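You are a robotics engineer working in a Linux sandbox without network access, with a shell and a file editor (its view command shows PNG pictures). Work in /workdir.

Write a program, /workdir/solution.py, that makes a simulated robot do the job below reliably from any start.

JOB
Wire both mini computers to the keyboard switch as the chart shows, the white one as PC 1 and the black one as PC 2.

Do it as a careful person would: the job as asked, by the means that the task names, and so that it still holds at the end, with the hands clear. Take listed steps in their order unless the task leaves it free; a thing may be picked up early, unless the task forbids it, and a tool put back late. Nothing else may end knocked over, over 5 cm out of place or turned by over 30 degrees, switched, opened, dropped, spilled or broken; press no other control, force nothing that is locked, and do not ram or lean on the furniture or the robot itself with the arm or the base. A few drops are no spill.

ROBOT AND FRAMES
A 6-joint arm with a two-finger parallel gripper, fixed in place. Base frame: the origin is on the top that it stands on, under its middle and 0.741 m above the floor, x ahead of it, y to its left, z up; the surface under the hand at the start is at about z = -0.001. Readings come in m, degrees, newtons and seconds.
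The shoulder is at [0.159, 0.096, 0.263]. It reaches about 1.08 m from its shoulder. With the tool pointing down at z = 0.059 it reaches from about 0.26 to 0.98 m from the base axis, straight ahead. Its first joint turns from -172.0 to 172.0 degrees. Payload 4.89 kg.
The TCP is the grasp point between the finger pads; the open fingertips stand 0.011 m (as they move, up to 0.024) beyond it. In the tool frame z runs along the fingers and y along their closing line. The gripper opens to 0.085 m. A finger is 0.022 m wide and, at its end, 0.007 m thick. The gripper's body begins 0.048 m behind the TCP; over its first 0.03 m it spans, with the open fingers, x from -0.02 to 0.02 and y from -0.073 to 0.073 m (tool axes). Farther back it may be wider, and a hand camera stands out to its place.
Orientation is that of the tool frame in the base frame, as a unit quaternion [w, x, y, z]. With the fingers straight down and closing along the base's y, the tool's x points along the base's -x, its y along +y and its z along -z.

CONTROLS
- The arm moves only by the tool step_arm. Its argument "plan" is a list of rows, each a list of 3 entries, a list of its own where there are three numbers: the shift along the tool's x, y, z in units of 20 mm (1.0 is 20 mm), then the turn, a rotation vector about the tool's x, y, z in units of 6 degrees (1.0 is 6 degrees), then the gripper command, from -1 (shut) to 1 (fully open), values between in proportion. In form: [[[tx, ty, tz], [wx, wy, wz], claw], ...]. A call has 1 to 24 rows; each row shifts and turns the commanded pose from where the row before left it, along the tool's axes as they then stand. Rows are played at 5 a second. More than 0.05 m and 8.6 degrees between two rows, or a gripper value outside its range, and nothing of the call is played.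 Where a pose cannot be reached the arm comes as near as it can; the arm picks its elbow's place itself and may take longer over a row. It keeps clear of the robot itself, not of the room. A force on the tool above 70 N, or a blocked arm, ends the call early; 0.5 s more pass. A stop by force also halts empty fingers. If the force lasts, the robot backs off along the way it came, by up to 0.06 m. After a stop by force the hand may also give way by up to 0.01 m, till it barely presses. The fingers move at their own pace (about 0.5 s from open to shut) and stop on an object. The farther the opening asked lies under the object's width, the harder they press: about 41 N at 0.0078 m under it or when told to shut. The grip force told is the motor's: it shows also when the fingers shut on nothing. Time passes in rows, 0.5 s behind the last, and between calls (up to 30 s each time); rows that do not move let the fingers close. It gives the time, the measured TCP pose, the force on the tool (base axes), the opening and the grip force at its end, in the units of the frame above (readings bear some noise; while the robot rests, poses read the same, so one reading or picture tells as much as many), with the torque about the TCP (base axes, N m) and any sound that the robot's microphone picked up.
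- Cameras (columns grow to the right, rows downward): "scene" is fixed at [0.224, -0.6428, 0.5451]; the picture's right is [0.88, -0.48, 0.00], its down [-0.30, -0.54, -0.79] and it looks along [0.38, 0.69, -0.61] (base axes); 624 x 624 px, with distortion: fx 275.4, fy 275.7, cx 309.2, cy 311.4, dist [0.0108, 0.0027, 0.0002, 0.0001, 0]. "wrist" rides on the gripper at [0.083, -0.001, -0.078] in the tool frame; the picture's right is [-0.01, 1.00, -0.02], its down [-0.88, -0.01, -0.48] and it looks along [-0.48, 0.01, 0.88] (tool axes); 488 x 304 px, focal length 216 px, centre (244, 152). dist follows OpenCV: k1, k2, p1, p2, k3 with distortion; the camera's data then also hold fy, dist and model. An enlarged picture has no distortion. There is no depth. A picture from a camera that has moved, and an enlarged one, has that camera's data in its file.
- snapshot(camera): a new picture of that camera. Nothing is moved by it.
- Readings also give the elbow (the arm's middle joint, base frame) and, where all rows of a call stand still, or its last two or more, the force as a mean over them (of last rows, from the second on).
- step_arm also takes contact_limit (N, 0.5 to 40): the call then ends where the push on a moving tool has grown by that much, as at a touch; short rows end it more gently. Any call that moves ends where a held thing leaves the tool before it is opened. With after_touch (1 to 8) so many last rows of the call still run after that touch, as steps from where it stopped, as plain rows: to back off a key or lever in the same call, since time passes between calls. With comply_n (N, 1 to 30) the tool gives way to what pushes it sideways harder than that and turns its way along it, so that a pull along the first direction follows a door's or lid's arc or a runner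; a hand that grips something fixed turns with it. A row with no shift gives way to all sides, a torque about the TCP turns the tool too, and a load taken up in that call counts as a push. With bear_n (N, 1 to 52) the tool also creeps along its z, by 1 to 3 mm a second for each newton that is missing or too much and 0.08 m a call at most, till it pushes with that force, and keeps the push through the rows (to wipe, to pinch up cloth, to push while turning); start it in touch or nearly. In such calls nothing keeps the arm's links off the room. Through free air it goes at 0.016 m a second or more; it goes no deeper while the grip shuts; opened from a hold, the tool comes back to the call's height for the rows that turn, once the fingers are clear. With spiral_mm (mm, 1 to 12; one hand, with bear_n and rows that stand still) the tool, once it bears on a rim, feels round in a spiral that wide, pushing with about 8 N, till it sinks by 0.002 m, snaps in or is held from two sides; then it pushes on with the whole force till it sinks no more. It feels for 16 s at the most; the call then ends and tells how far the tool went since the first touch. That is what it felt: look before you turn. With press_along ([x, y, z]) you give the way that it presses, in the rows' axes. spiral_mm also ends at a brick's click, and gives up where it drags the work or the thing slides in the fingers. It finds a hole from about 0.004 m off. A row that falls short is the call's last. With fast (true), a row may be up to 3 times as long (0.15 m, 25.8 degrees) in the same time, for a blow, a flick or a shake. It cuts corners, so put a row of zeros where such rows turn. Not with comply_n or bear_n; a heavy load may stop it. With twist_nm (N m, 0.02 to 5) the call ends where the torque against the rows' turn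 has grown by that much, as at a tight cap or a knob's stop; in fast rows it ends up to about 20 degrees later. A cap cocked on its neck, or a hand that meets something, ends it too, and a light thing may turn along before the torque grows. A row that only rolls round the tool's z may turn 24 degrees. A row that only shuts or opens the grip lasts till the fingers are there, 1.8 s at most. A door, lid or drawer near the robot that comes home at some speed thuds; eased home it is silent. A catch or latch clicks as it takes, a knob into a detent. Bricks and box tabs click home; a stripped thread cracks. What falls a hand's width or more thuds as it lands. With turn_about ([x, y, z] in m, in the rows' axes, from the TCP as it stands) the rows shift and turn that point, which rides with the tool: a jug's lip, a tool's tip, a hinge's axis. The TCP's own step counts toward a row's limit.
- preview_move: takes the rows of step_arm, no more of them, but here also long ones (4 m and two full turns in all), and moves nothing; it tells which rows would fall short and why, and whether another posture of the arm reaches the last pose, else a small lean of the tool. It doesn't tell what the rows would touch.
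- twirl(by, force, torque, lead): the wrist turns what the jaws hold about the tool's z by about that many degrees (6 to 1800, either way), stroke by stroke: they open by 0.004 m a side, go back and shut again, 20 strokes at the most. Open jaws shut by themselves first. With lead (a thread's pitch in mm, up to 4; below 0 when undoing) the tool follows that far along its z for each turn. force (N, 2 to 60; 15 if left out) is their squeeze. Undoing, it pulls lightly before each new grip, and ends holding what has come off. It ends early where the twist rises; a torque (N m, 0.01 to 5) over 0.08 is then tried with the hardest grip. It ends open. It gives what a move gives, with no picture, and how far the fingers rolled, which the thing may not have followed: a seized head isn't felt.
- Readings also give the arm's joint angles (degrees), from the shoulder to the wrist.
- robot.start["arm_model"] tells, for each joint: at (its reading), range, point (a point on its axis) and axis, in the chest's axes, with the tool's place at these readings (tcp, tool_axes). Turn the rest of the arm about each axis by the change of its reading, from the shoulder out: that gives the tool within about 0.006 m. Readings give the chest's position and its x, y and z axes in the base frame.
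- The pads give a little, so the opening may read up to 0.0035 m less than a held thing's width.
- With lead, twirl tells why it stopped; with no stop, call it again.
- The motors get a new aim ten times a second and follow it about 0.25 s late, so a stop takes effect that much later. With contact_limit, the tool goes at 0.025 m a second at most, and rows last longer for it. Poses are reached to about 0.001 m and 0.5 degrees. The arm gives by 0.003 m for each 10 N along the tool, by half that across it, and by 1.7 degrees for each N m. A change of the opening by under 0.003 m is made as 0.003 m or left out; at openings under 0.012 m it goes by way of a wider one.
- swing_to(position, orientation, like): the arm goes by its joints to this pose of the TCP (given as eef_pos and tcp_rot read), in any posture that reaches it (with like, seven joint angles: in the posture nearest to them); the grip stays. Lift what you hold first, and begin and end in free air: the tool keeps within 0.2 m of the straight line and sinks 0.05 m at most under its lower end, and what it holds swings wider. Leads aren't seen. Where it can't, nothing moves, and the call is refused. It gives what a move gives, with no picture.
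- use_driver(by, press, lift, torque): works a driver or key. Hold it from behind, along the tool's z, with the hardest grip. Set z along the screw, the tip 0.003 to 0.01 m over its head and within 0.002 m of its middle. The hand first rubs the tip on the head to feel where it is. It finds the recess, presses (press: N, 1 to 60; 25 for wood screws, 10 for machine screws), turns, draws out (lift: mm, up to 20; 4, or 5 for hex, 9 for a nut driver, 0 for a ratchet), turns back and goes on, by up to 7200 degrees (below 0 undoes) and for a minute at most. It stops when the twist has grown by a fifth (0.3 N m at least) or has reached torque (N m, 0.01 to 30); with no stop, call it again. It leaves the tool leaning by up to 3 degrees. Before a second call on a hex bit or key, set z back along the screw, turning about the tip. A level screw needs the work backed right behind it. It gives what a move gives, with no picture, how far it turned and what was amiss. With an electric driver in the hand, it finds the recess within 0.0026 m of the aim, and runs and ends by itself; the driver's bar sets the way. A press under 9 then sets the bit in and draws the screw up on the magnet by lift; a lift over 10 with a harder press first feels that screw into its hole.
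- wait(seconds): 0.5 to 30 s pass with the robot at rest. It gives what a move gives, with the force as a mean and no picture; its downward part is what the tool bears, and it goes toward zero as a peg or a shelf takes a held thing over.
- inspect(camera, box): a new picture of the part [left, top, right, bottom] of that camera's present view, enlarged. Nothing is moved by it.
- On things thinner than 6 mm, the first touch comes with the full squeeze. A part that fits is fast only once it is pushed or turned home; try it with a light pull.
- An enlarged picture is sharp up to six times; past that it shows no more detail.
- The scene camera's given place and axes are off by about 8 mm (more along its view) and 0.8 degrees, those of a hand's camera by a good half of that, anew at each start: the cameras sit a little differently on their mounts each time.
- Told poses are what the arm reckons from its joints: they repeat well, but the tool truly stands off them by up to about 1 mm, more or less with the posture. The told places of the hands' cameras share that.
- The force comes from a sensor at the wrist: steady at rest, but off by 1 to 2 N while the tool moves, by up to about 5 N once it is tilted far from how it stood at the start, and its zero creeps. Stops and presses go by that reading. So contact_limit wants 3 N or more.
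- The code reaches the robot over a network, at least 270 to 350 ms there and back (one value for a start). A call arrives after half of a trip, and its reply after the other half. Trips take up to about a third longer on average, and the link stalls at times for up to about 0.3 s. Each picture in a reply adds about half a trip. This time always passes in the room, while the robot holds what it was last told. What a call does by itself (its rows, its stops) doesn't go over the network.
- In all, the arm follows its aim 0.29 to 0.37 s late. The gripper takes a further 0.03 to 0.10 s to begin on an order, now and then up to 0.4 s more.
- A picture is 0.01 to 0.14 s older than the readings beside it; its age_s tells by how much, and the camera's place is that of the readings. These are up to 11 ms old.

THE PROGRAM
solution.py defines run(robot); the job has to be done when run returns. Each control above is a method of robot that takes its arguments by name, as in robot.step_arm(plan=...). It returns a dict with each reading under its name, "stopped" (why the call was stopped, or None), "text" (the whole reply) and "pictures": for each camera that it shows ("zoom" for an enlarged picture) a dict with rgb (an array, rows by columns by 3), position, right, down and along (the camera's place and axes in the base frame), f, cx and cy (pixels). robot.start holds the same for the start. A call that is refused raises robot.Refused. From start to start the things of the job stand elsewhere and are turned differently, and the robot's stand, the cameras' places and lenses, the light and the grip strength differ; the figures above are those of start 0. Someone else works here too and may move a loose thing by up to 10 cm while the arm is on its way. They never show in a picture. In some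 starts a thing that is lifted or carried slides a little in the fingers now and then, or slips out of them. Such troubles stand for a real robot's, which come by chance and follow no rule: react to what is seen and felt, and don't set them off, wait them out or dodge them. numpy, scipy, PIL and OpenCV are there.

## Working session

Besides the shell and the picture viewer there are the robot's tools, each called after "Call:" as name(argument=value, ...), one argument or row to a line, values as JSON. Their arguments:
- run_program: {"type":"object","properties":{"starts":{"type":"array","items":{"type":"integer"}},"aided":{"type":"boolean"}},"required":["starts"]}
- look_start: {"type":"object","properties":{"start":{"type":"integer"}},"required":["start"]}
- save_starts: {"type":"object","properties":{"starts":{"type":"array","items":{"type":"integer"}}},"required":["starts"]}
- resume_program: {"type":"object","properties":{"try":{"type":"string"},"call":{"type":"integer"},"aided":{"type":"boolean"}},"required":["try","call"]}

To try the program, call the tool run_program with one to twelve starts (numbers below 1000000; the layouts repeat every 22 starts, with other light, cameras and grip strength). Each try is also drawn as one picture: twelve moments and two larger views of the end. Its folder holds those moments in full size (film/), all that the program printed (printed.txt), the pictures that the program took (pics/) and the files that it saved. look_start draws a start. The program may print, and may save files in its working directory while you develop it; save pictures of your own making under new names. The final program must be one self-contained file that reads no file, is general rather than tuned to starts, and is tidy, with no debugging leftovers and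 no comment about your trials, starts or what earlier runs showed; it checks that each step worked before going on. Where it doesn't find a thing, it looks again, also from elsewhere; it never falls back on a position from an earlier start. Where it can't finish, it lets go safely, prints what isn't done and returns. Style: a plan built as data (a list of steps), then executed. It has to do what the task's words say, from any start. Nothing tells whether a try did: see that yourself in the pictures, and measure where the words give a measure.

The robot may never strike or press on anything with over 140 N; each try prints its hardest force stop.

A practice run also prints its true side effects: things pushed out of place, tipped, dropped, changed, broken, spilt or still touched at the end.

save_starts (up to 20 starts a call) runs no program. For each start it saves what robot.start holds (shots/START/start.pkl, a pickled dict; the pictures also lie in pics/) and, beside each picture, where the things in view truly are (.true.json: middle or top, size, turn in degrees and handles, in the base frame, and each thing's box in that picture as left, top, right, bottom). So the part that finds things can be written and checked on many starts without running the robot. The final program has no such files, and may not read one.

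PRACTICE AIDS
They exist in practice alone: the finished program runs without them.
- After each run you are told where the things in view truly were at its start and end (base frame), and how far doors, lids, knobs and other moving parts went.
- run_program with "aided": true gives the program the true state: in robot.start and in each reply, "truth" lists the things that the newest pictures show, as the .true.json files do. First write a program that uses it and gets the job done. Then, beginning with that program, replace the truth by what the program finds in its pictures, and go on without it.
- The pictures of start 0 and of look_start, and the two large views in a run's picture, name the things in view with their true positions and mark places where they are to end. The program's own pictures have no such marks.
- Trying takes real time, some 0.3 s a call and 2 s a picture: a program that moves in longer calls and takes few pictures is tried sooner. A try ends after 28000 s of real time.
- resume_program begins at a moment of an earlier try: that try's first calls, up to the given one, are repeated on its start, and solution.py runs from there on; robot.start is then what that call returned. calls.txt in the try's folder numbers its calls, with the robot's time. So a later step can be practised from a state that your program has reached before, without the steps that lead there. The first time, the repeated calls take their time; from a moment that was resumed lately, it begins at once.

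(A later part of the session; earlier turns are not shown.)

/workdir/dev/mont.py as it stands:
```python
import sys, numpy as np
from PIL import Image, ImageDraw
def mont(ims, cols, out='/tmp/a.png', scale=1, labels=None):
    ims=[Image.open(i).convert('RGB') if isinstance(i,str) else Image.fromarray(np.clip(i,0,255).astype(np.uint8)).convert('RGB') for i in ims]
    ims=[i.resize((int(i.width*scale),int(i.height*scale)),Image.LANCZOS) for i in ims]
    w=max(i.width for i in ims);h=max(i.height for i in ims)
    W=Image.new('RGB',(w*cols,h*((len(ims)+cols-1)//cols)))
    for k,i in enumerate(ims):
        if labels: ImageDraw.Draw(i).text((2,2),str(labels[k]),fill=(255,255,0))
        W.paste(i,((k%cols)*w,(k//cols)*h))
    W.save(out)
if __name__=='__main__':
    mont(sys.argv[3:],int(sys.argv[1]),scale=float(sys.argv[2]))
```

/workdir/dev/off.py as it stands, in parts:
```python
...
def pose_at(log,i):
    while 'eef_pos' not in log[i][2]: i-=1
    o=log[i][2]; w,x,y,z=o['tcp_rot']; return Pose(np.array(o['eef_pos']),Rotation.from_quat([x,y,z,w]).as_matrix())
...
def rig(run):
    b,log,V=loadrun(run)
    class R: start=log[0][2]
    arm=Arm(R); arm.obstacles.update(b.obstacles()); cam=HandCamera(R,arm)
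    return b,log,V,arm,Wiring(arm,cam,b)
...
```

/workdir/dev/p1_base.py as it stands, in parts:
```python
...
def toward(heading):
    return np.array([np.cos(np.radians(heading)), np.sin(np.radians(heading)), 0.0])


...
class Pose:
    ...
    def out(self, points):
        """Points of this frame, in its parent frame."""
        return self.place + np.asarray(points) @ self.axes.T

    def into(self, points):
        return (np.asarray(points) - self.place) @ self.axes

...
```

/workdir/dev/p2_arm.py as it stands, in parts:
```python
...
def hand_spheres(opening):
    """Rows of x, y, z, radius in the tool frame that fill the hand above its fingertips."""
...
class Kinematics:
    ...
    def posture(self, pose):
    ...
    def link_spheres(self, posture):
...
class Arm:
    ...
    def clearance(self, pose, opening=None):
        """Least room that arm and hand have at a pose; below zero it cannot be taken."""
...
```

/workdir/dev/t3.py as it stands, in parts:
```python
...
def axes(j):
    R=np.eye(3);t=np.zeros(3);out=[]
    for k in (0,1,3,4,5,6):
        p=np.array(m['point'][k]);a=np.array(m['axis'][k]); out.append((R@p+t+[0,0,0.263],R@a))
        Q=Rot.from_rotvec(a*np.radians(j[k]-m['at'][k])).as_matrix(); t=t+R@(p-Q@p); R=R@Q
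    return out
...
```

```bash
cd /workdir/dev; ./brief.sh 016_start3 016_start5 016_start6 016_start9 | cut -c1-260 | awk '/^#/{n=0} /did not get through/{n++; if(n>2) next} {print}'
```

```text
# 016_start3

65/92s video white: C71[-0.294 -0.109] 35 1.40 0.91 dz 0.5 [-4.6 -0. 0.] t90 L32 g6.0 h0.20 h-0.03 P-2.4/25@-0.,0.7 G-1.4(-2.4) P-1.8/32* G0.4(-0.4)
127/220s USB white: C133[-0.097 -0.109] 3 1.39 0.90 dz 0.2 [2.9 -0. 0.] t90 L18 g6.0 h0.14 h0.16 P-1.1/17*@0.2,-1.5 <156 !! the arm did not get through>
# 016_start5

65/87s video black: C71[0.164 -0.015] 19 1.40 0.91 dz 0.2 [-1.4 -0.3 -0.] t90 L45 g6.0 touch55.2 <74 !! something lay under a finger>
83/122s USB black: C89[0.284 -0.083] -27 1.38 0.86 dz 0.2 [5.3 0.2 0.2] t90 L12 g6.0 h0.40 h0.19 P-0.9/9*@0.4,0.3 G0.7(-0.2)
120/194s video black: C126[0.164 -0.015] 19 1.40 0.91 dz 0.2 [-1.5 0.1 -0.] t90 <126 free up 0.028 [0.173 -0.041 0.182 -0.067]> <135 aside [0.197 -0.098]> C151[0.197 -0.069] 9 1.39 0.91 dz 0.3 [-0.6 0.3 0.1] t90 L12 g6.0 h0.17 h0.29 P-0.5/10*@0.4,-0.2 G0.5(-0.
183/322s USB PC 1: C189[0.003 -0.076] 87 1.36 0.89 dz 0.1 [-0.7 0.1 -0.1] t90 L12 g6.0 h0.46 h0.16 P-0.6/8*@0.1,0.4 G0.3(-0.3)
220/392s video PC 2: C226[0.096 -0.04] 20 1.38 0.91 dz 0.8 [-0.7 0.2 -0.1] t90 L12 g6.0 h0.34 h0.27 P-0.6/12*@0.4,0.7 G0.3(-0.7)
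259/466s USB PC 2: C265[0.14 -0.071] 23 1.38 0.90 dz -0.1 [-1.2 0.4 -0.1] t90 L12 g6.0 h0.61t89 h-0.30t89 P-0.4/10*@0.4,0.4 G0.(-0.6)
297/537s video white: <301 !! the arm did not get through>
# 016_start6

65/91s video white: C71[-0.238 -0.09] 61 1.39 0.91 dz 0.5 [-1.2 0.1 0.1] t90 L50 g6.0 h0.73 h-0.04 P0.4/16*@-0.2,0. <95 !! the arm did not get through>
# 016_start9

65/88s video PC 2: C71[0.047 -0.092] 5 1.37 0.92 dz -0.2 [2.9 -0.2 -0.] t90 L12 g6.0 h0.04 h0.16 P-0.1/12*@0.,0. G0.5(-0.9)
102/160s USB PC 1: C108[-0.092 -0.179] 5 1.39 0.90 dz 0.1 [4.4 0.1 0.] t90 L12 g6.0 h0.42 h0.03 P-0.5/12*@0.,0.5 G0.5(-0.8)
139/231s USB PC 2: C145[0.241 -0.039] 34 1.40 0.88 dz 0.3 [-3.4 -0.3 -0.1] t90 L12 g6.0 h0.37 h0.13 P-0.6/10*@0.1,0.3 G0.4(-1.3)
177/309s USB black: C183[0.285 -0.022] -29 1.40 0.88 dz 0.4 [3.5 -0. 0.] t90 L24 g6.0 h-0.19 h0.67t93 P-0.9/10*@0.3,-0.1 G0.3(-0.5)
216/385s video black: C222[0.139 -0.049] 6 1.37 0.91 dz 0.5 [4.2 -0.2 -0.] t90 L12 g6.0 h-0.16 h-0.35 P0.0/14*@0.1,-0.4 G1.(-1.1)
253/455s video PC 1: C259[-0.23 -0.021] 37 1.38 0.91 dz 0.4 [-1.4 0. -0.1] t90 L36 g6.0 touch52.9 <262 !! something lay under a finger>
271/489s video PC 1: C277[-0.23 -0.021] 37 1.37 0.91 dz 0.1 [-2. -0.1 -0.1] t90 <277 free up 0.027 [-0.214 -0.043 -0.197 -0.065]> <286 aside [-0.18 -0.102]> C302[-0.181 -0.07] 4 1.40 0.91 dz 0.2 [4.2 -0.3 0.] t90 L12 g6.0 h-0.26 h0.12 P5.0/15@-0.,-0.5 P4.9/14@
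362/667s USB white: C368[-0.122 -0.073] 23 1.38 0.89 dz -0.0 [-2.6 0.1 -0.1] t90 L12 g6.0 h0.05 h0.26 P-0.4/15*@0.2,-2.2 <391 !! the arm did not get through>
```

```bash
cd /workdir/dev; cat > q.py <<'E'
from off import *
for run,i0,i1 in (('016_start3',150,162),('016_start5',295,306),('016_start6',90,100),('016_start9',386,394)):
    b,log,V,arm,w=rig(run); print(run)
    for i in range(i0,i1):
        n,k,o=log[i]
        if 'eef_pos' not in o or n!='step_arm': continue
        p=pose_at(log,i)
        print(i,len(k['plan']),k.get('contact_limit'),o['time'],(o['stopped'] or '')[:90],o['eef_pos'],o['joint angles'],np.round(arm.model.posture(p)[:4],3),round(arm.clearance(p)*1000))
    print(log[i1-2][2]['text'][:900])
E
python3 q.py
```

```text
016_start3
150 7 None 271.6  [0.0932, 0.2786, 0.05] [43.2, 9.2, 0.0, 155.5, 151.7, 79.0, 40.7] [ 43.282   0.171   0.041 -13.083] 5
151 7 None 274.1  [0.0907, 0.2782, 0.0503] [43.8, 9.1, 0.0, 155.9, 152.4, 79.1, 41.4] [ 43.836   0.168   0.041 -12.436] 3
152 2 None 275.5  [0.0909, 0.2782, 0.0501] [43.2, 9.3, 0.0, 155.7, 151.6, 78.6, 40.6] [ 43.186   0.17    0.041 -13.212] 3
153 1 None 277.5  [0.0908, 0.2782, 0.0502] [43.3, 9.2, 0.0, 155.7, 151.9, 78.7, 40.8] [ 43.277   0.169   0.041 -13.094] 3
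154 4 None 279.3  [0.0959, 0.2786, 0.0815] [42.3, 0.2, 0.0, 153.9, 140.4, 78.6, 39.7] [ 42.316   0.173   0.073 -13.634] 14
155 7 5 284.0  [0.0964, 0.279, 0.1691] [42.3, -18.4, 0.0, 146.7, 114.7, 78.6, 39.7] [ 42.308   0.173   0.16  -13.636] -30
156 3 None 285.9  [0.1546, 0.2789, 0.1174] [32.2, -1.5, 0.0, 144.7, 121.4, 77.6, 28.5] [ 32.104   0.223   0.111 -21.819] 82
157 5 None 287.9  [0.1545, 0.2791, 0.0742] [32.2, 7.4, 0.0, 147.0, 132.5, 77.6, 28.5] [ 32.234   0.224   0.068 -21.86 ] 64
158 1 None 289.3  [0.1545, 0.2791, 0.0743] [32.2, 7.4, 0.0, 147.0, 132.5, 77.6, 28.5] [ 32.234   0.224   0.068 -21.86 ] 64
159 4 None 291.1  [0.1612, 0.2791, 0.1036] [31.6, 1.7, 0.0, 144.9, 124.6, 77.9, 27.9] [ 31.598   0.228   0.098 -21.988] 81
160 4 5 294.8  [0.1612, 0.2793, 0.1691] [31.6, -9.2, 0.0, 140.1, 108.9, 77.9, 27.9] [ 31.628   0.228   0.163 -21.982] 35
161 10 None 297.8  [0.2781, 0.5147, 0.3983] [47.8, 12.2, 0.0, 81.8, 81.7, 78.0, 45.1] [ 47.807   0.481   0.388 -12.36 ] 135
time: 294.8
eef_pos: [0.1612, 0.2793, 0.1691]
tcp_rot: [-0.216, -0.012, 0.976, -0.004]
force: [-1.4, -0.6, -0.4]
moment: [0.07, -0.17, -0.04]
opening: 0.0324
gripper_force: 0.0
joint angles: [31.6, -9.2, 0.0, 140.1, 108.9, 77.9, 27.9]
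elbow: [-0.0018, -0.0301, 0.6831]
joints allow a turn about the tool's z of: [140.0, -200.0]
chest position: [0.0001, -0.0, 0.2629]
chest axes: [[1.0, 0.0, 0.0], [0.0, 1.0, 0.0], [0.0, 0.0, 1.0]]
016_start5
295 1 None 537.2  [0.539, 0.194, 0.4477] [0.9, 5.5, 0.0, 82.6, 76.4, 77.5, 46.0] [  0.905   0.432   0.436 -11.687] 127
298 12 None 544.0  [0.3737, 0.0958, 0.0988] [-21.8, 4.0, 0.0, 145.4, 132.2, 72.9, 43.6] [-21.729   0.229   0.086 -17.184] 85
301 5 None 547.7  [0.266, 0.0522, 0.1525] [-42.2, -29.6, 0.0, 154.0, 102.6, 79.8, 23.9] [-42.145   0.113   0.148 -21.786] 21
302 2 None 549.1  [0.2783, 0.057, 0.1467] [-38.8, -24.8, 0.0, 153.5, 107.3, 78.7, 27.0] [-38.875   0.127   0.141 -21.305] 26
303 1 None 550.2  [0.2781, 0.057, 0.1467] [-38.9, -24.9, 0.0, 153.5, 107.3, 78.7, 27.0] [-38.907   0.127   0.141 -21.311] 25
304 4 None 551.9  [0.2806, 0.0518, 0.1762] [-39.5, -29.0, 0.0, 149.8, 99.4, 78.9, 26.3] [-39.539   0.131   0.171 -21.427] 50
305 2 5 554.2  [0.2804, 0.0518, 0.2092] [-39.6, -32.8, 0.0, 145.8, 91.6, 79.0, 26.3] [-39.572   0.131   0.204 -21.433] 38
time: 551.9
eef_pos: [0.2806, 0.0518, 0.1762]
tcp_rot: [-0.173, 0.547, 0.811, 0.115]
force: [0.7, 0.4, 0.4]
moment: [-0.06, 0.05, -0.02]
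opening: 0.0851
gripper_force: 0.1
joint angles: [-39.5, -29.0, 0.0, 149.8, 99.4, 78.9, 26.3]
elbow: [-0.0939, 0.1359, 0.6352]
joints allow a turn about the tool's z of: [30.0, -110.0]
chest position: [0.0001, 0.0, 0.2632]
chest axes: [[1.0, 0.0, 0.0], [0.0, 1.0, 0.0], [0.0, 0.0, 1.0]]
016_start6
90 6 None 145.7  [0.2188, 0.1408, 0.0485] [-29.3, 17.3, 0.0, 155.8, 125.6, 74.1, 14.0] [-29.25    0.174   0.016 -47.563] 11
91 3 None 147.3  [0.2179, 0.1413, 0.0481] [-29.6, 18.1, 0.0, 155.6, 125.3, 73.9, 13.7] [-29.535   0.175   0.014 -48.328] 11
92 1 None 149.2  [0.2179, 0.1413, 0.048] [-29.6, 18.1, 0.0, 155.6, 125.4, 73.9, 13.7] [-29.535   0.175   0.014 -48.328] 11
93 4 None 151.1  [0.2278, 0.1298, 0.0756] [-30.8, 10.1, 0.0, 153.4, 115.1, 74.8, 12.9] [-30.765   0.186   0.043 -48.314] 27
94 7 5 156.5  [0.227, 0.1301, 0.1849] [-30.8, -14.9, 0.0, 146.2, 82.9, 74.9, 12.9] [-30.779   0.185   0.152 -48.422] 66
95 4 None 158.3  [0.259, 0.0996, 0.1395] [-26.0, -21.6, 0.0, 153.2, 108.6, 79.8, 22.3] [-25.954   0.137   0.135 -23.025] 28
96 3 None 159.9  [0.2591, 0.0998, 0.1139] [-26.0, -15.9, 0.0, 155.7, 116.8, 79.8, 22.4] [-25.898   0.137   0.109 -23.016] 13
97 1 None 161.8  [0.2592, 0.0998, 0.1139] [-26.0, -16.0, 0.0, 155.8, 116.8, 79.8, 22.4] [-25.887   0.137   0.109 -23.014] 13
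98 4 None 163.6  [0.2634, 0.0947, 0.1429] [-26.6, -21.3, 0.0, 152.4, 108.0, 80.0, 21.8] [-26.562   0.141   0.138 -23.124] 34
99 3 5 166.3  [0.2638, 0.0946, 0.1848] [-26.6, -27.9, 0.0, 147.8, 96.8, 80.0, 21.8] [-26.54    0.142   0.18  -23.12 ] 59
time: 163.6
eef_pos: [0.2634, 0.0947, 0.1429]
tcp_rot: [-0.196, 0.416, 0.883, 0.093]
force: [0.1, -0.1, 0.1]
moment: [0.03, 0.03, 0.01]
opening: 0.0376
gripper_force: 0.1
joint angles: [-26.6, -21.3, 0.0, 152.4, 108.0, 80.0, 21.8]
elbow: [-0.0751, 0.0761, 0.6589]
joints allow a turn about the tool's z of: [150.0, -190.0]
chest position: [-0.0001, -0.0001, 0.263]
chest axes: [[1.0, 0.0, 0.0], [0.0, 1.0, 0.0], [0.0, 0.0, 1.0]]
016_start9
386 6 None 715.5  [0.0954, 0.3112, 0.0497] [51.1, 12.4, 0.0, 152.2, 157.4, 82.0, 48.9] [50.96   0.196  0.037 -7.235] 4
387 2 None 716.8  [0.0955, 0.3113, 0.0496] [50.8, 12.5, 0.0, 152.0, 156.8, 81.6, 48.4] [50.613  0.197  0.037 -7.669] 4
388 1 None 718.5  [0.0953, 0.3111, 0.0494] [50.9, 12.5, 0.0, 152.1, 157.0, 81.7, 48.6] [50.742  0.197  0.037 -7.653] 3
389 4 None 720.2  [0.099, 0.3106, 0.0806] [49.9, 4.2, 0.0, 150.9, 147.3, 81.4, 47.5] [49.805  0.197  0.068 -7.853] 11
390 7 5 725.8  [0.0991, 0.3108, 0.192] [49.9, -16.9, 0.0, 142.3, 117.6, 81.4, 47.5] [49.816  0.197  0.18  -7.852] -18
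391 3 None 727.3  [0.1612, 0.3118, 0.1395] [36.2, -0.3, 0.0, 138.7, 117.0, 76.1, 31.7] [ 36.073   0.259   0.132 -21.375] 97
392 3 None 728.8  [0.1607, 0.3111, 0.1193] [36.2, 2.9, 0.0, 140.1, 121.7, 76.2, 31.8] [ 36.109   0.257   0.112 -21.172] 83
393 1 None 730.1  [0.1607, 0.3111, 0.1194] [36.2, 2.8, 0.0, 140.1, 121.8, 76.2, 31.8] [ 36.109   0.257   0.112 -21.172] 83
time: 728.8
eef_pos: [0.1607, 0.3111, 0.1193]
tcp_rot: [-0.217, -0.016, 0.976, -0.004]
force: [-0.6, -0.1, -1.2]
moment: [-0.03, -0.02, 0.02]
opening: 0.0248
gripper_force: 0.0
joint angles: [36.2, 2.9, 0.0, 140.1, 121.7, 76.2, 31.8]
elbow: [0.0731, 0.018, 0.688]
joints allow a turn about the tool's z of: [140.0, -200.0]
chest position: [-0.0001, 0.0, 0.263]
chest axes: [[1.0, 0.0, 0.0], [0.0, 1.0, 0.0], [0.0, 0.0, 1.0]]
```

```bash
cd /workdir/dev; cat > q.py <<'E'
from off import *
for run,idx in (('016_start3',(155,156,160)),('016_start5',(298,301,305)),('016_start6',(94,95)),('016_start9',(390,391))):
    b,log,V,arm,w=rig(run); print(run,b.table)
    for i in idx:
        n,k,o=log[i]
        t=o['text']; 
        print(i,np.round(np.sum([r[0] for r in k['plan']],0)*20,1),np.round(pose_at(log,i-1).into(pose_at(log,i).place)*1000,1),[l for l in t.split('\n') if l.split(':')[0] not in ('time','eef_pos','tcp_rot','force','moment','opening','gripper_force','joint angles','elbow','chest position','chest axes') and not l.startswith('joints allow')])
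E
python3 q.py; cat p3_camera.py | sed -n 45,111p; grep -c "did not get" ../runs/016_start{3,5,6,9}/printed.txt; head -8 ../runs/016_start3/printed.txt
```

```text
016_start3 -0.007450940028753329
155 [  40.7    0.  -125.3] [ 26.2   0.1 -83.6] ["out of reach, approached as far as the arm can: row 5 (row 5: the arm would meet the robot's body; short by 0.006 m and 0.0 degrees)"]
156 [-72.8  -0.8  27.9] [-71.2  -1.2  31.5] []
160 [ 27.8  -0.1 -59.7] [ 27.6   0.  -59.4] []
016_start5 -0.004413392656516794
298 [-110.5 -191.9  330. ] [ -61.4 -187.9  345.9] []
301 [  24.4 -129.8  -54.5] [  21.5 -116.4  -48.5] ["out of reach, approached as far as the arm can: row 5 (row 5: the arm would meet the robot's body; short by 0.014 m and 0.0 degrees)"]
305 [ 13.7  -0.  -30.8] [ 13.5  -0.3 -30.1] []
016_start6 -0.009326100018552795
94 [103.5   0.  -86.9] [ 84.3  -0.2 -69.6] ["out of reach, approached as far as the arm can: row 6 (row 6: the arm would meet the robot's body; short by 0.006 m and 0.0 degrees)"]
95 [-62.7   5.1   7.1] [-63.    5.3  -4.6] []
016_start9 -0.007642597369284389
390 [  27.3   -0.  -128.3] [  22.3    0.1 -109.1] ["out of reach, approached as far as the arm can: row 7 (row 7: the arm would meet the robot's body; short by 0.019 m and 0.0 degrees)"]
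391 [-74.1  -1.3  32.8] [-71.4  -1.   39. ] []

    def tint(self, colour):
        """How strongly each pixel has a colour, once the light's cast is taken out."""
        sparse = self.rgb[::3, ::3].reshape(-1, 3) + 1
        level = sparse.mean(1, keepdims=True)
        lit = level[:, 0] >= np.median(level)
        red, green, blue = np.moveaxis(self.rgb / np.median((sparse / level)[lit], axis=0), 2, 0)
        excess = {"red": red - green - np.maximum(green - blue, 0),
                  "blue": blue - red,
                  "orange": np.minimum(red, 1.25 * green) - blue}[colour]
        return excess / (red + green + blue + 20)


def plane_grid(middle, right, down, width, height, pitch):
    """Points of a picture that is laid flat on a plane."""
    across, along = (np.arange(-round(size / pitch / 2), round(size / pitch / 2) + 1) * pitch
                     for size in (width, height))
    return middle + across[None, :, None] * right + along[:, None, None] * down


def best_match(image, template):
    """Correlation and (row, column) of the template's middle where it fits best."""
    _, score, _, (column, row) = cv2.minMaxLoc(
        cv2.matchTemplate(image, template, cv2.TM_CCOEFF_NORMED))
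    return score, (row + template.shape[0] // 2, column + template.shape[1] // 2)


class HandCamera:
    def __init__(self, robot, arm):
        self.robot = robot
        self.arm = arm
        self.mount_error = np.zeros(6)
        self.finder = View(robot.start["pictures"]["wrist"], self.mount_error)
        self.mount = arm.pose.inverse() @ self.finder.told

    def viewpoint(self, target, heading, slant, distance, sight=SIGHT_ANGLE):
        """Tool pose that sees the target past the fingers, slant degrees off the vertical."""
        axes = tool_axes(heading, slant + sight)
        place = target - distance * tool_axes(heading, slant)[:, 2]
        return Pose(place - axes @ self.mount.place, axes)

    def face(self, target, heading, slant, distance, sight=SIGHT_ANGLE):
        """Goes to the free viewpoint that is most like the one asked for."""
        changes = itertools.product((0, 15, -15, 30, -30, 50, -50, 80, -80),
                                    (0, 10, -10, 20, -20), (0, 0.03, 0.06, 0.1, 0.16))
        for swing, tilt, back in sorted(changes, key=lambda c: abs(c[0]) + 2 * abs(c[1]) + 400 * c[2]):
            pose = self.viewpoint(target, heading + swing, slant + tilt, distance + back, sight)
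            if self.arm.clearance(pose) > 0.015 and self.arm.route(pose, 0.035):
                self.arm.travel(pose)
                self.arm.rest()
                return
        raise Failed("no free viewpoint")

    def picture(self, points=None):
        """The whole view, or the part of it that holds the points, enlarged."""
        size = self.finder.size
        low, high = np.zeros(2), size
        if points is not None:
            self.finder.told = self.arm.pose @ self.mount
            pixels = self.finder.project(points)
            half = size / 2 * np.clip((np.ptp(pixels, axis=0) / size).max(), 1 / 6, 1)
            middle = np.clip((pixels.min(0) + pixels.max(0)) / 2, half, size - half)
            low, high = middle - half, middle + half
        reply = self.robot.inspect(camera="wrist", box=[int(round(edge)) for edge in (*low, *high)])
        return View(reply["pictures"]["zoom"], self.mount_error)


../runs/016_start3/printed.txt:6
../runs/016_start5/printed.txt:6
../runs/016_start6/printed.txt:6
../runs/016_start9/printed.txt:6
the USB socket of the white computer: the arm did not get through
The leads could not be looked at: the arm did not get through
The leads could not be looked at: the arm did not get through
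The leads could not be looked at: the arm did not get through
Traceback (most recent call last):
  File "solution.py", line 1807, in run
    try: _run(SPY)
         ~~~~^^^^^
```

```bash
cd /workdir/dev; cat p1_base.py | sed -n 1,100p; cat > q.py <<'E'
from off import *
def parts(arm,p):
    po=arm.model.posture(p); L=arm.model.link_spheres(po)
    first=po[0]; side=arm.model.offset*toward(first+90)
    a=arm.model.root+side; e=L[4,:3]
    def d(P):
        t=np.clip((P-a)@(e-a)/((e-a)@(e-a)),0,1); return np.linalg.norm(P-a-t[:,None]*(e-a),axis=1)
    h=hand_spheres(0.04); H=p.out(h[:,:3])
    dh=d(H)-h[:,3]
    ax=np.array([p.place-p.axes[:,2]*z for z in (0.2,0.25,arm.model.hand,arm.model.hand+0.05)])
    e2=L[5,:3]; w=L[10,:3]
    def d2(P):
        t=np.clip((P-e2)@(w-e2)/((w-e2)@(w-e2)),0,1); return np.linalg.norm(P-e2-t[:,None]*(w-e2),axis=1)
    return np.round(po[:5],3),round(dh.min()*1000),np.round(d(L[10:13,:3])*1000),np.round(d(ax)*1000),np.round(d2(ax)*1000)
for run,idx in (('016_start5',(301,302,305)),('016_start6',(93,94,95,96,99))):
    b,log,V,arm,w=rig(run); print(run,arm.model.__dict__)
    for i in idx: print(i,*parts(arm,pose_at(log,i)))
E
python3 q.py
```

```text
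"""Wire a white and a black mini computer to a keyboard switch.

The hand camera is calibrated on the switch's lettering, the eight sockets are
triangulated and the four leads are traced.  From that a list of steps (one
plug, one socket each) is built and executed.  Lengths are in metres, forces in
newtons and angles in degrees.
"""
import itertools
from dataclasses import dataclass, field, replace

import cv2
import numpy as np
from scipy import ndimage, optimize, special
from scipy.spatial.transform import Rotation

UP = np.array([0.0, 0.0, 1.0])
MM = 0.001


class Failed(Exception):
    """Something that was tried did not work."""


# ---------------------------------------------------------------- geometry

def unit(vector):
    return vector / np.linalg.norm(vector, axis=-1, keepdims=True)


def wrap(angle):
    return (angle + 180.0) % 360.0 - 180.0


def toward(heading):
    return np.array([np.cos(np.radians(heading)), np.sin(np.radians(heading)), 0.0])


def heading_of(vector):
    return np.degrees(np.arctan2(vector[1], vector[0]))


def turn(rotation_vector):
    return Rotation.from_rotvec(rotation_vector, degrees=True).as_matrix()


def turn_between(first, second):
    """Rotation vector, in the first axes, that leads to the second axes."""
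    return Rotation.from_matrix(first.T @ second).as_rotvec(degrees=True)


def level_axes(heading):
    """Axes with x along the heading and z up."""
    return turn(UP * heading)


def tool_axes(heading, lean):
    """Fingers down, camera side toward the heading, wrist leaning back from it."""
    return level_axes(heading) @ turn([0, -lean, 0]) @ np.diag([1.0, -1.0, -1.0])


def box_corners(low, high):
    return np.array(list(itertools.product(*zip(low, high))), float)


def box_distance(points, low, high):
    """Signed distance from points to an axis-aligned box."""
    excess = np.maximum(np.asarray(low) - points, points - np.asarray(high))
    return np.linalg.norm(np.maximum(excess, 0), axis=-1) + np.minimum(excess.max(-1), 0)


def is_near(place, places, distance):
    return any(np.linalg.norm(place - other) < distance for other in places)


@dataclass(eq=False)
class Pose:
    place: np.ndarray = field(default_factory=lambda: np.zeros(3))
    axes: np.ndarray = field(default_factory=lambda: np.eye(3))

    def out(self, points):
        """Points of this frame, in its parent frame."""
        return self.place + np.asarray(points) @ self.axes.T

    def into(self, points):
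        return (np.asarray(points) - self.place) @ self.axes

    def __matmul__(self, other):
        return Pose(self.out(other.place), self.axes @ other.axes)

    def inverse(self):
        return Pose(-self.place @ self.axes, self.axes.T)

    def shifted(self, shift):
        return Pose(self.place + shift, self.axes)

    @property
    def heading(self):
        return heading_of(self.axes[:, 0])


016_start5 {'root': array([0.0601, 0.    , 0.2632]), 'offset': np.float64(0.13402667999999998), 'upper': np.float64(0.42504592481655296), 'fore': np.float64(0.39192459272680863), 'wrist': np.float64(0.10002552), 'hand': np.float64(0.24205294), 'roll_limit': 175.0}
301 [-42.145   0.113   0.148 -21.786  10.194] 80 [218. 171. 234.] [204. 240. 234. 272.] [178. 166. 167. 168.]
302 [-38.875   0.127   0.141 -21.305  11.268] 98 [220. 175. 244.] [216. 250. 244. 280.] [179. 166. 167. 167.]
305 [-39.572   0.131   0.204 -21.433  11.014] 112 [258. 220. 279.] [245. 285. 279. 318.] [179. 166. 167. 167.]
016_start6 {'root': array([ 0.0599, -0.0001,  0.263 ]), 'offset': np.float64(0.13400832000000001), 'upper': np.float64(0.4250611807047677), 'fore': np.float64(0.39196676085037824), 'wrist': np.float64(0.09999739999999996), 'hand': np.float64(0.24205596000000001), 'roll_limit': 175.0}
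93 [-30.765   0.186   0.043 -48.314  15.208] 107 [221. 175. 254.] [230. 259. 254. 284.] [181. 166. 167. 164.]
94 [-30.779   0.185   0.152 -48.422  15.175] 88 [256. 218. 263.] [227. 270. 263. 306.] [181. 166. 167. 164.]
95 [-25.954   0.137   0.135 -23.025  10.178] 96 [222. 177. 248.] [220. 253. 248. 282.] [178. 166. 167. 168.]
96 [-25.898   0.137   0.109 -23.016  10.2  ] 101 [210. 161. 239.] [215. 244. 239. 270.] [178. 166. 167. 168.]
99 [-26.54    0.142   0.18  -23.12    9.949] 103 [249. 209. 273.] [241. 279. 273. 311.] [178. 166. 167. 168.]
```

```bash
cd /workdir/dev; ./brief.sh 016_start7 016_start4 | cut -c1-330
```

```text
# 016_start7

65/88s USB PC 1: C71[-0.007 -0.049] -26 1.36 0.90 dz 0.2 [2.5 0.2 0.1] t90 L12 g6.0 h0.89 h-0.11 P-1.1/12*@-0.5,0.2 G0.4(-0.1)
103/161s video PC 2: C109[0.091 -0.08] 1 1.40 0.91 dz 0.0 [3. 0.2 0.] t90 L12 g6.0 h0.07 h-0.43 P6.0/16@-0.2,-0.1 P6.1/16@-0.3,-1.2 P5.9/14@-0.8,1.1 P6.0/15@-0.6,-0.1 P6.1/15@-0.9,0.1 <147 aside [0.061 -0.074]> <152 !! the plug did not go in>
161/271s video PC 2: C167[0.061 -0.069] -1 1.39 0.91 dz 0.0 [3.4 0.5 0.] t90 L12 g6.0 h0.29 h-0.12 P5.1/16@-0.4,0. P5.4/15@-0.4,-0.9 P5.0/16@-0.5,1.3 P5.0/18@-0.5,0.4 P5.4/15@-0.8,0.1 <207 aside [0.061 -0.075]> <212 !! the plug did not go in>
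221/384s video white: C227[-0.269 -0.176] 71 1.39 0.91 dz 0.5 [-2.5 -0.2 0.] t90 L32 g6.0 h0.14 h0.17 P5.7/16@-0.2,-0.3 P5.5/17@-0.5,-1. P5.8/14@-0.4,1.2 P5.7/14@-0.1,-0. P5.4/16@-0.5,-0.1 <270 aside [-0.273 -0.171]> <275 !! the plug did not go in>
284/508s USB black: C290[0.295 -0.096] 23 1.38 0.90 dz 0.6 [-2.7 0. -0.] t90 L12 g6.0 h0.09 h0.21 P-0.2/13*@-0.3,0.2 G0.6(-0.1)
323/581s video PC 2: C329[0.06 -0.069] -1 1.38 0.91 dz -0.5 [2.2 0.7 0.1] t90 L12 g6.0 h-0.10 h0.45t92 P5.5/16@-0.3,-0.2 P6.1/14@-0.3,-1.4 P5.4/17@-0.7,0.8 P5.4/15@-0.5,-0.2 P5.5/16@-1.,-0.1 <367 aside [0.031 -0.075]> <372 !! the plug did not go in>
381/689s video white: C387[-0.274 -0.155] 1 1.39 0.91 dz -0.0 [3. 0.2 0.1] t90 L32 g6.0 h-0.10 h0.33 P5.5/16@-0.3,-0.1 P5.7/16@-0.3,-1.1 P5.6/15@-0.3,0.8 P5.6/15@-0.3,0. P5.5/16@-0.1,-0.1 <431 aside [-0.273 -0.08]> <436 !! the plug did not go in>
445/811s video white: C451[-0.274 -0.07] -2 1.37 0.91 dz -0.4 [2. 0.5 0.1] t90 L32 g6.0 h0.27 h0.26 P5.5/15@-0.,-0.5 P5.1/15@-0.3,-1.7 P5.4/14@-0.2,0.7 P5.0/16@-0.3,-0.4 P5.6/15@0.2,-0.6 <492 aside [-0.303 -0.111]> <497 !! the plug did not go in>
506/927s video PC 2: C512[0.03 -0.07] 2 1.40 0.91 dz -0.1 [3.3 0.3 -0.] t90 L12 g6.0 h0.37 h-0.11 P5.6/14@-0.,0.1 P5.7/17@-0.3,-0.7 P5.6/16@-0.3,1.2 P5.6/16@-0.6,0.3 P5.4/17@-0.4,0.4 <552 aside [0.031 -0.075]> <557 !! the plug did not go in>
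566/1036s video PC 1: C572[-0.188 -0.117] -42 1.37 0.91 dz -0.1 [2.7 0.4 0.1] t90 L12 g6.0 h0.19 h0.98t93 P4.6/16@-0.1,-0.8 P4.5/16@-0.4,-2.2 P4.9/14@-0.4,0.1 P4.8/14@-0.2,-1.1 P4.7/15@-0.7,-1. <610 aside [-0.165 -0.09]> <615 !! the plug did not go in>
624/1151s video white: C630[-0.281 -0.087] 50 1.40 0.89 dz 0.5 [-2.6 0.3 -0.] t90 L32 g6.0 h0.02 h-0.06 P5.4/17@-0.5,-0.1 P5.5/16@-0.1,-1.2 P5.8/14@-0.2,0.6 P5.6/15@-0.1,-0.2 P6.0/15@0.,-0.1 <671 aside [-0.258 -0.08]> <676 !! the plug did not go in>
685/1266s video PC 1: C691[-0.167 -0.081] -32 1.39 0.91 dz -0.2 [3. 0.2 0.1] t90 L12 g6.0 h0.04 h0.55 P5.4/17@-0.8,-0. P5.4/18@-0.4,-1.3 P5.0/16@-0.6,0.8 P5.5/14@0.1,-0.3 P5.3/18@-0.7,-0.3 <731 aside [-0.165 -0.075]> <736 !! the plug did not go in>
745/1384s video white: C751[-0.242 -0.065] 39 1.39 0.90 dz 0.2 [-4.4 0.3 -0.] t90 L32 g6.0 h0.15 h0.16 P5.6/14@-0.1,-0. P5.5/15@0.2,-1.4 P5.9/15@0.3,1. P5.6/14@0.1,-0.1 P5.6/15@0.2,0.2 <791 aside [-0.213 -0.08]> <796 !! the plug did not go in>
805/1497s video PC 2:
# 016_start4

67/98s USB PC 1: C73[-0.08 -0.057] 23 1.38 0.90 dz 0.2 [-3.2 -0.1 -0.] t90 L12 g6.0 h-0.05 h-0.16 P-0.5/11*@-0.2,-0.3 G0.5(-0.1)
104/173s video white: C110[-0.212 -0.181] 36 1.36 0.91 dz 0.2 [-3.5 -0.4 0.1] t90 L36 g6.0 h0.22 h-0.30 P-0.5/11*@-0.3,0. G0.4(0.)
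143/254s video PC 1: C149[-0.119 -0.174] -49 1.39 0.91 dz 0.2 [1.3 0.1 -0.] t90 L12 g6.0 h0.18 h1.18t93 <160 aside [-0.074 -0.076]> <165 !! the plug slid in the fingers>
174/319s USB white: C180[-0.129 -0.054] 15 1.39 0.89 dz 0.4 [-2.6 -0.2 -0.] t90 L28 g6.0 h0.06 h0.37t94 P-0.5/8*@-0.5,-0.8 G0.4(-0.4)
212/396s video PC 1: C218[-0.12 -0.103] -45 1.39 0.91 dz 1.3 [1.4 4.8 -0.1] t85 L12 g6.0 h0.30t86 h0.31 P5.2/14@-0.1,-0.1 P-0.5/12*@-0.5,-1. G0.3(-1.1)
256/482s USB black: C262[0.302 -0.021] -28 1.35 0.88 dz 0.3 [1.2 -0.3 0.] t90 L24 g6.0 h0.17 h-0.14 P-0.6/10*@-0.3,0.1 G0.9(-0.1)
295/559s video PC 2: C301[0.028 -0.092] -36 1.37 0.91 dz -0.2 [1.5 0.2 0.1] t90 L12 g6.0 h0.11 h0.19 P5.7/17@-0.6,-0. P5.7/15@-0.3,-1.4 P5.8/15@-0.5,0.8 P5.7/16@-0.4,-0.2 P5.8/15@-0.4,-0. <339 aside [0.015 -0.105]> <344 !! the plug did not go in>
353/672s video PC 2: C359[0.015 -0.1] -2 1.39 0.90 dz -0.5 [2.9 0.1 0.1] t90 L12 g6.0 h0.33 h-0.13 P6.1/15@-0.3,-0.3 P5.8/17@-0.6,-0.2 P5.9/15@-0.3,-1.6 P5.9/15@-0.7,0.7 P6.1/16@-0.2,-0.6 P6.0/14@-0.3,-0.4 <403 aside [0.015 -0.105]> <408 !! the plug did not go in>
417/794s video PC 2: C423[0.015 -0.1] -1 1.39 0.91 dz -0.1 [2.7 -0.1 0.1] t90 L12 g6.0 h-0.00 h-0.31 P5.9/14@-0.1,-0.1 P1.5/24@-0.5,-0.8 G0.?0.0(-25.7) G0.?0.0(-25.7) <457 !! the socket is empty>
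466/885s video PC 2: C472[0.009 -0.096] 3 1.38 0.91 dz 0.1 [2.7 0.1 0.] t90 L12 g6.0 h-0.12 h0.08 P6.0/14@0.1,-0.3 P5.8/15@0.1,-1.5 P5.9/15@-0.,0.9 P5.9/16@-0.2,-0.3 P6.1/14@0.,-0.3 <507 aside [0.015 -0.09]> <512 !! the plug did not go in>
521/990s video PC 2: C527[0.015 -0.084] 0 1.39 0.91 dz -0.1 [2.4 0.2 0.] t90 L12 g6.0 h-0.06 h0.03 P5.9/14@-0.2,-0.2 P5.9/15@-0.3,-1.4 P6.0/14@-0.5,0.9 P5.8/16@-0.3,-0.4 P5.9/16@-0.6,-0.3 <563 aside [0.015 -0.089]> <568 !! the plug did not go in>
577/1096s video PC 2: C583[0.015 -0.085] 0 1.40 0.91 dz -0.1 [2.6 0.3 0.1] t90 L12 g6.0 h0.32 h-0.33 P5.9/14@-0.5,-0.3 P5.8/16@-0.2,-1.3 P5.5/15@-0.8,1.1 P5.8/15@-0.1,-0.1 P5.7/14@-0.2,-0.3 <620 aside [0.015 -0.09]> <625 !! the plug did not go in>
634/1206s video black: C640[0.067 -0.032] 27 1.39 0.91 dz -0.3 [-4.1 0.1 -0.1] t90 L12 g6.0 h-0.19 h0.46 P-0.8/15*@-0.7,-0.4 G0.5(-0.7)
673/1285s USB PC 2: <679 !! the plug has been moved>
688/1312s USB PC 2: <694 !! the plug has been moved>
703/1339s USB PC 2: <709 !! the plug has been moved>
718/1366s USB PC 2: <724 !! the plug has been moved>
733/1393s USB PC 2: <739 !! the plug has been moved>
748/1421s USB PC 2: <754 !! the plug has been moved> | G0.6(0.) | G0.3(-0.4) | G0.2(-1.1) | G0.9(-0.1) | G0.?0.0(0.9) G0.?0.0(0.9) <776 !! the socket is empty> | G0.?0.0(-71.) G-0.?0.01(-71.) <786 !! the socket is empty> | G0.6(-0.7) | G0.7(-0.1)
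```

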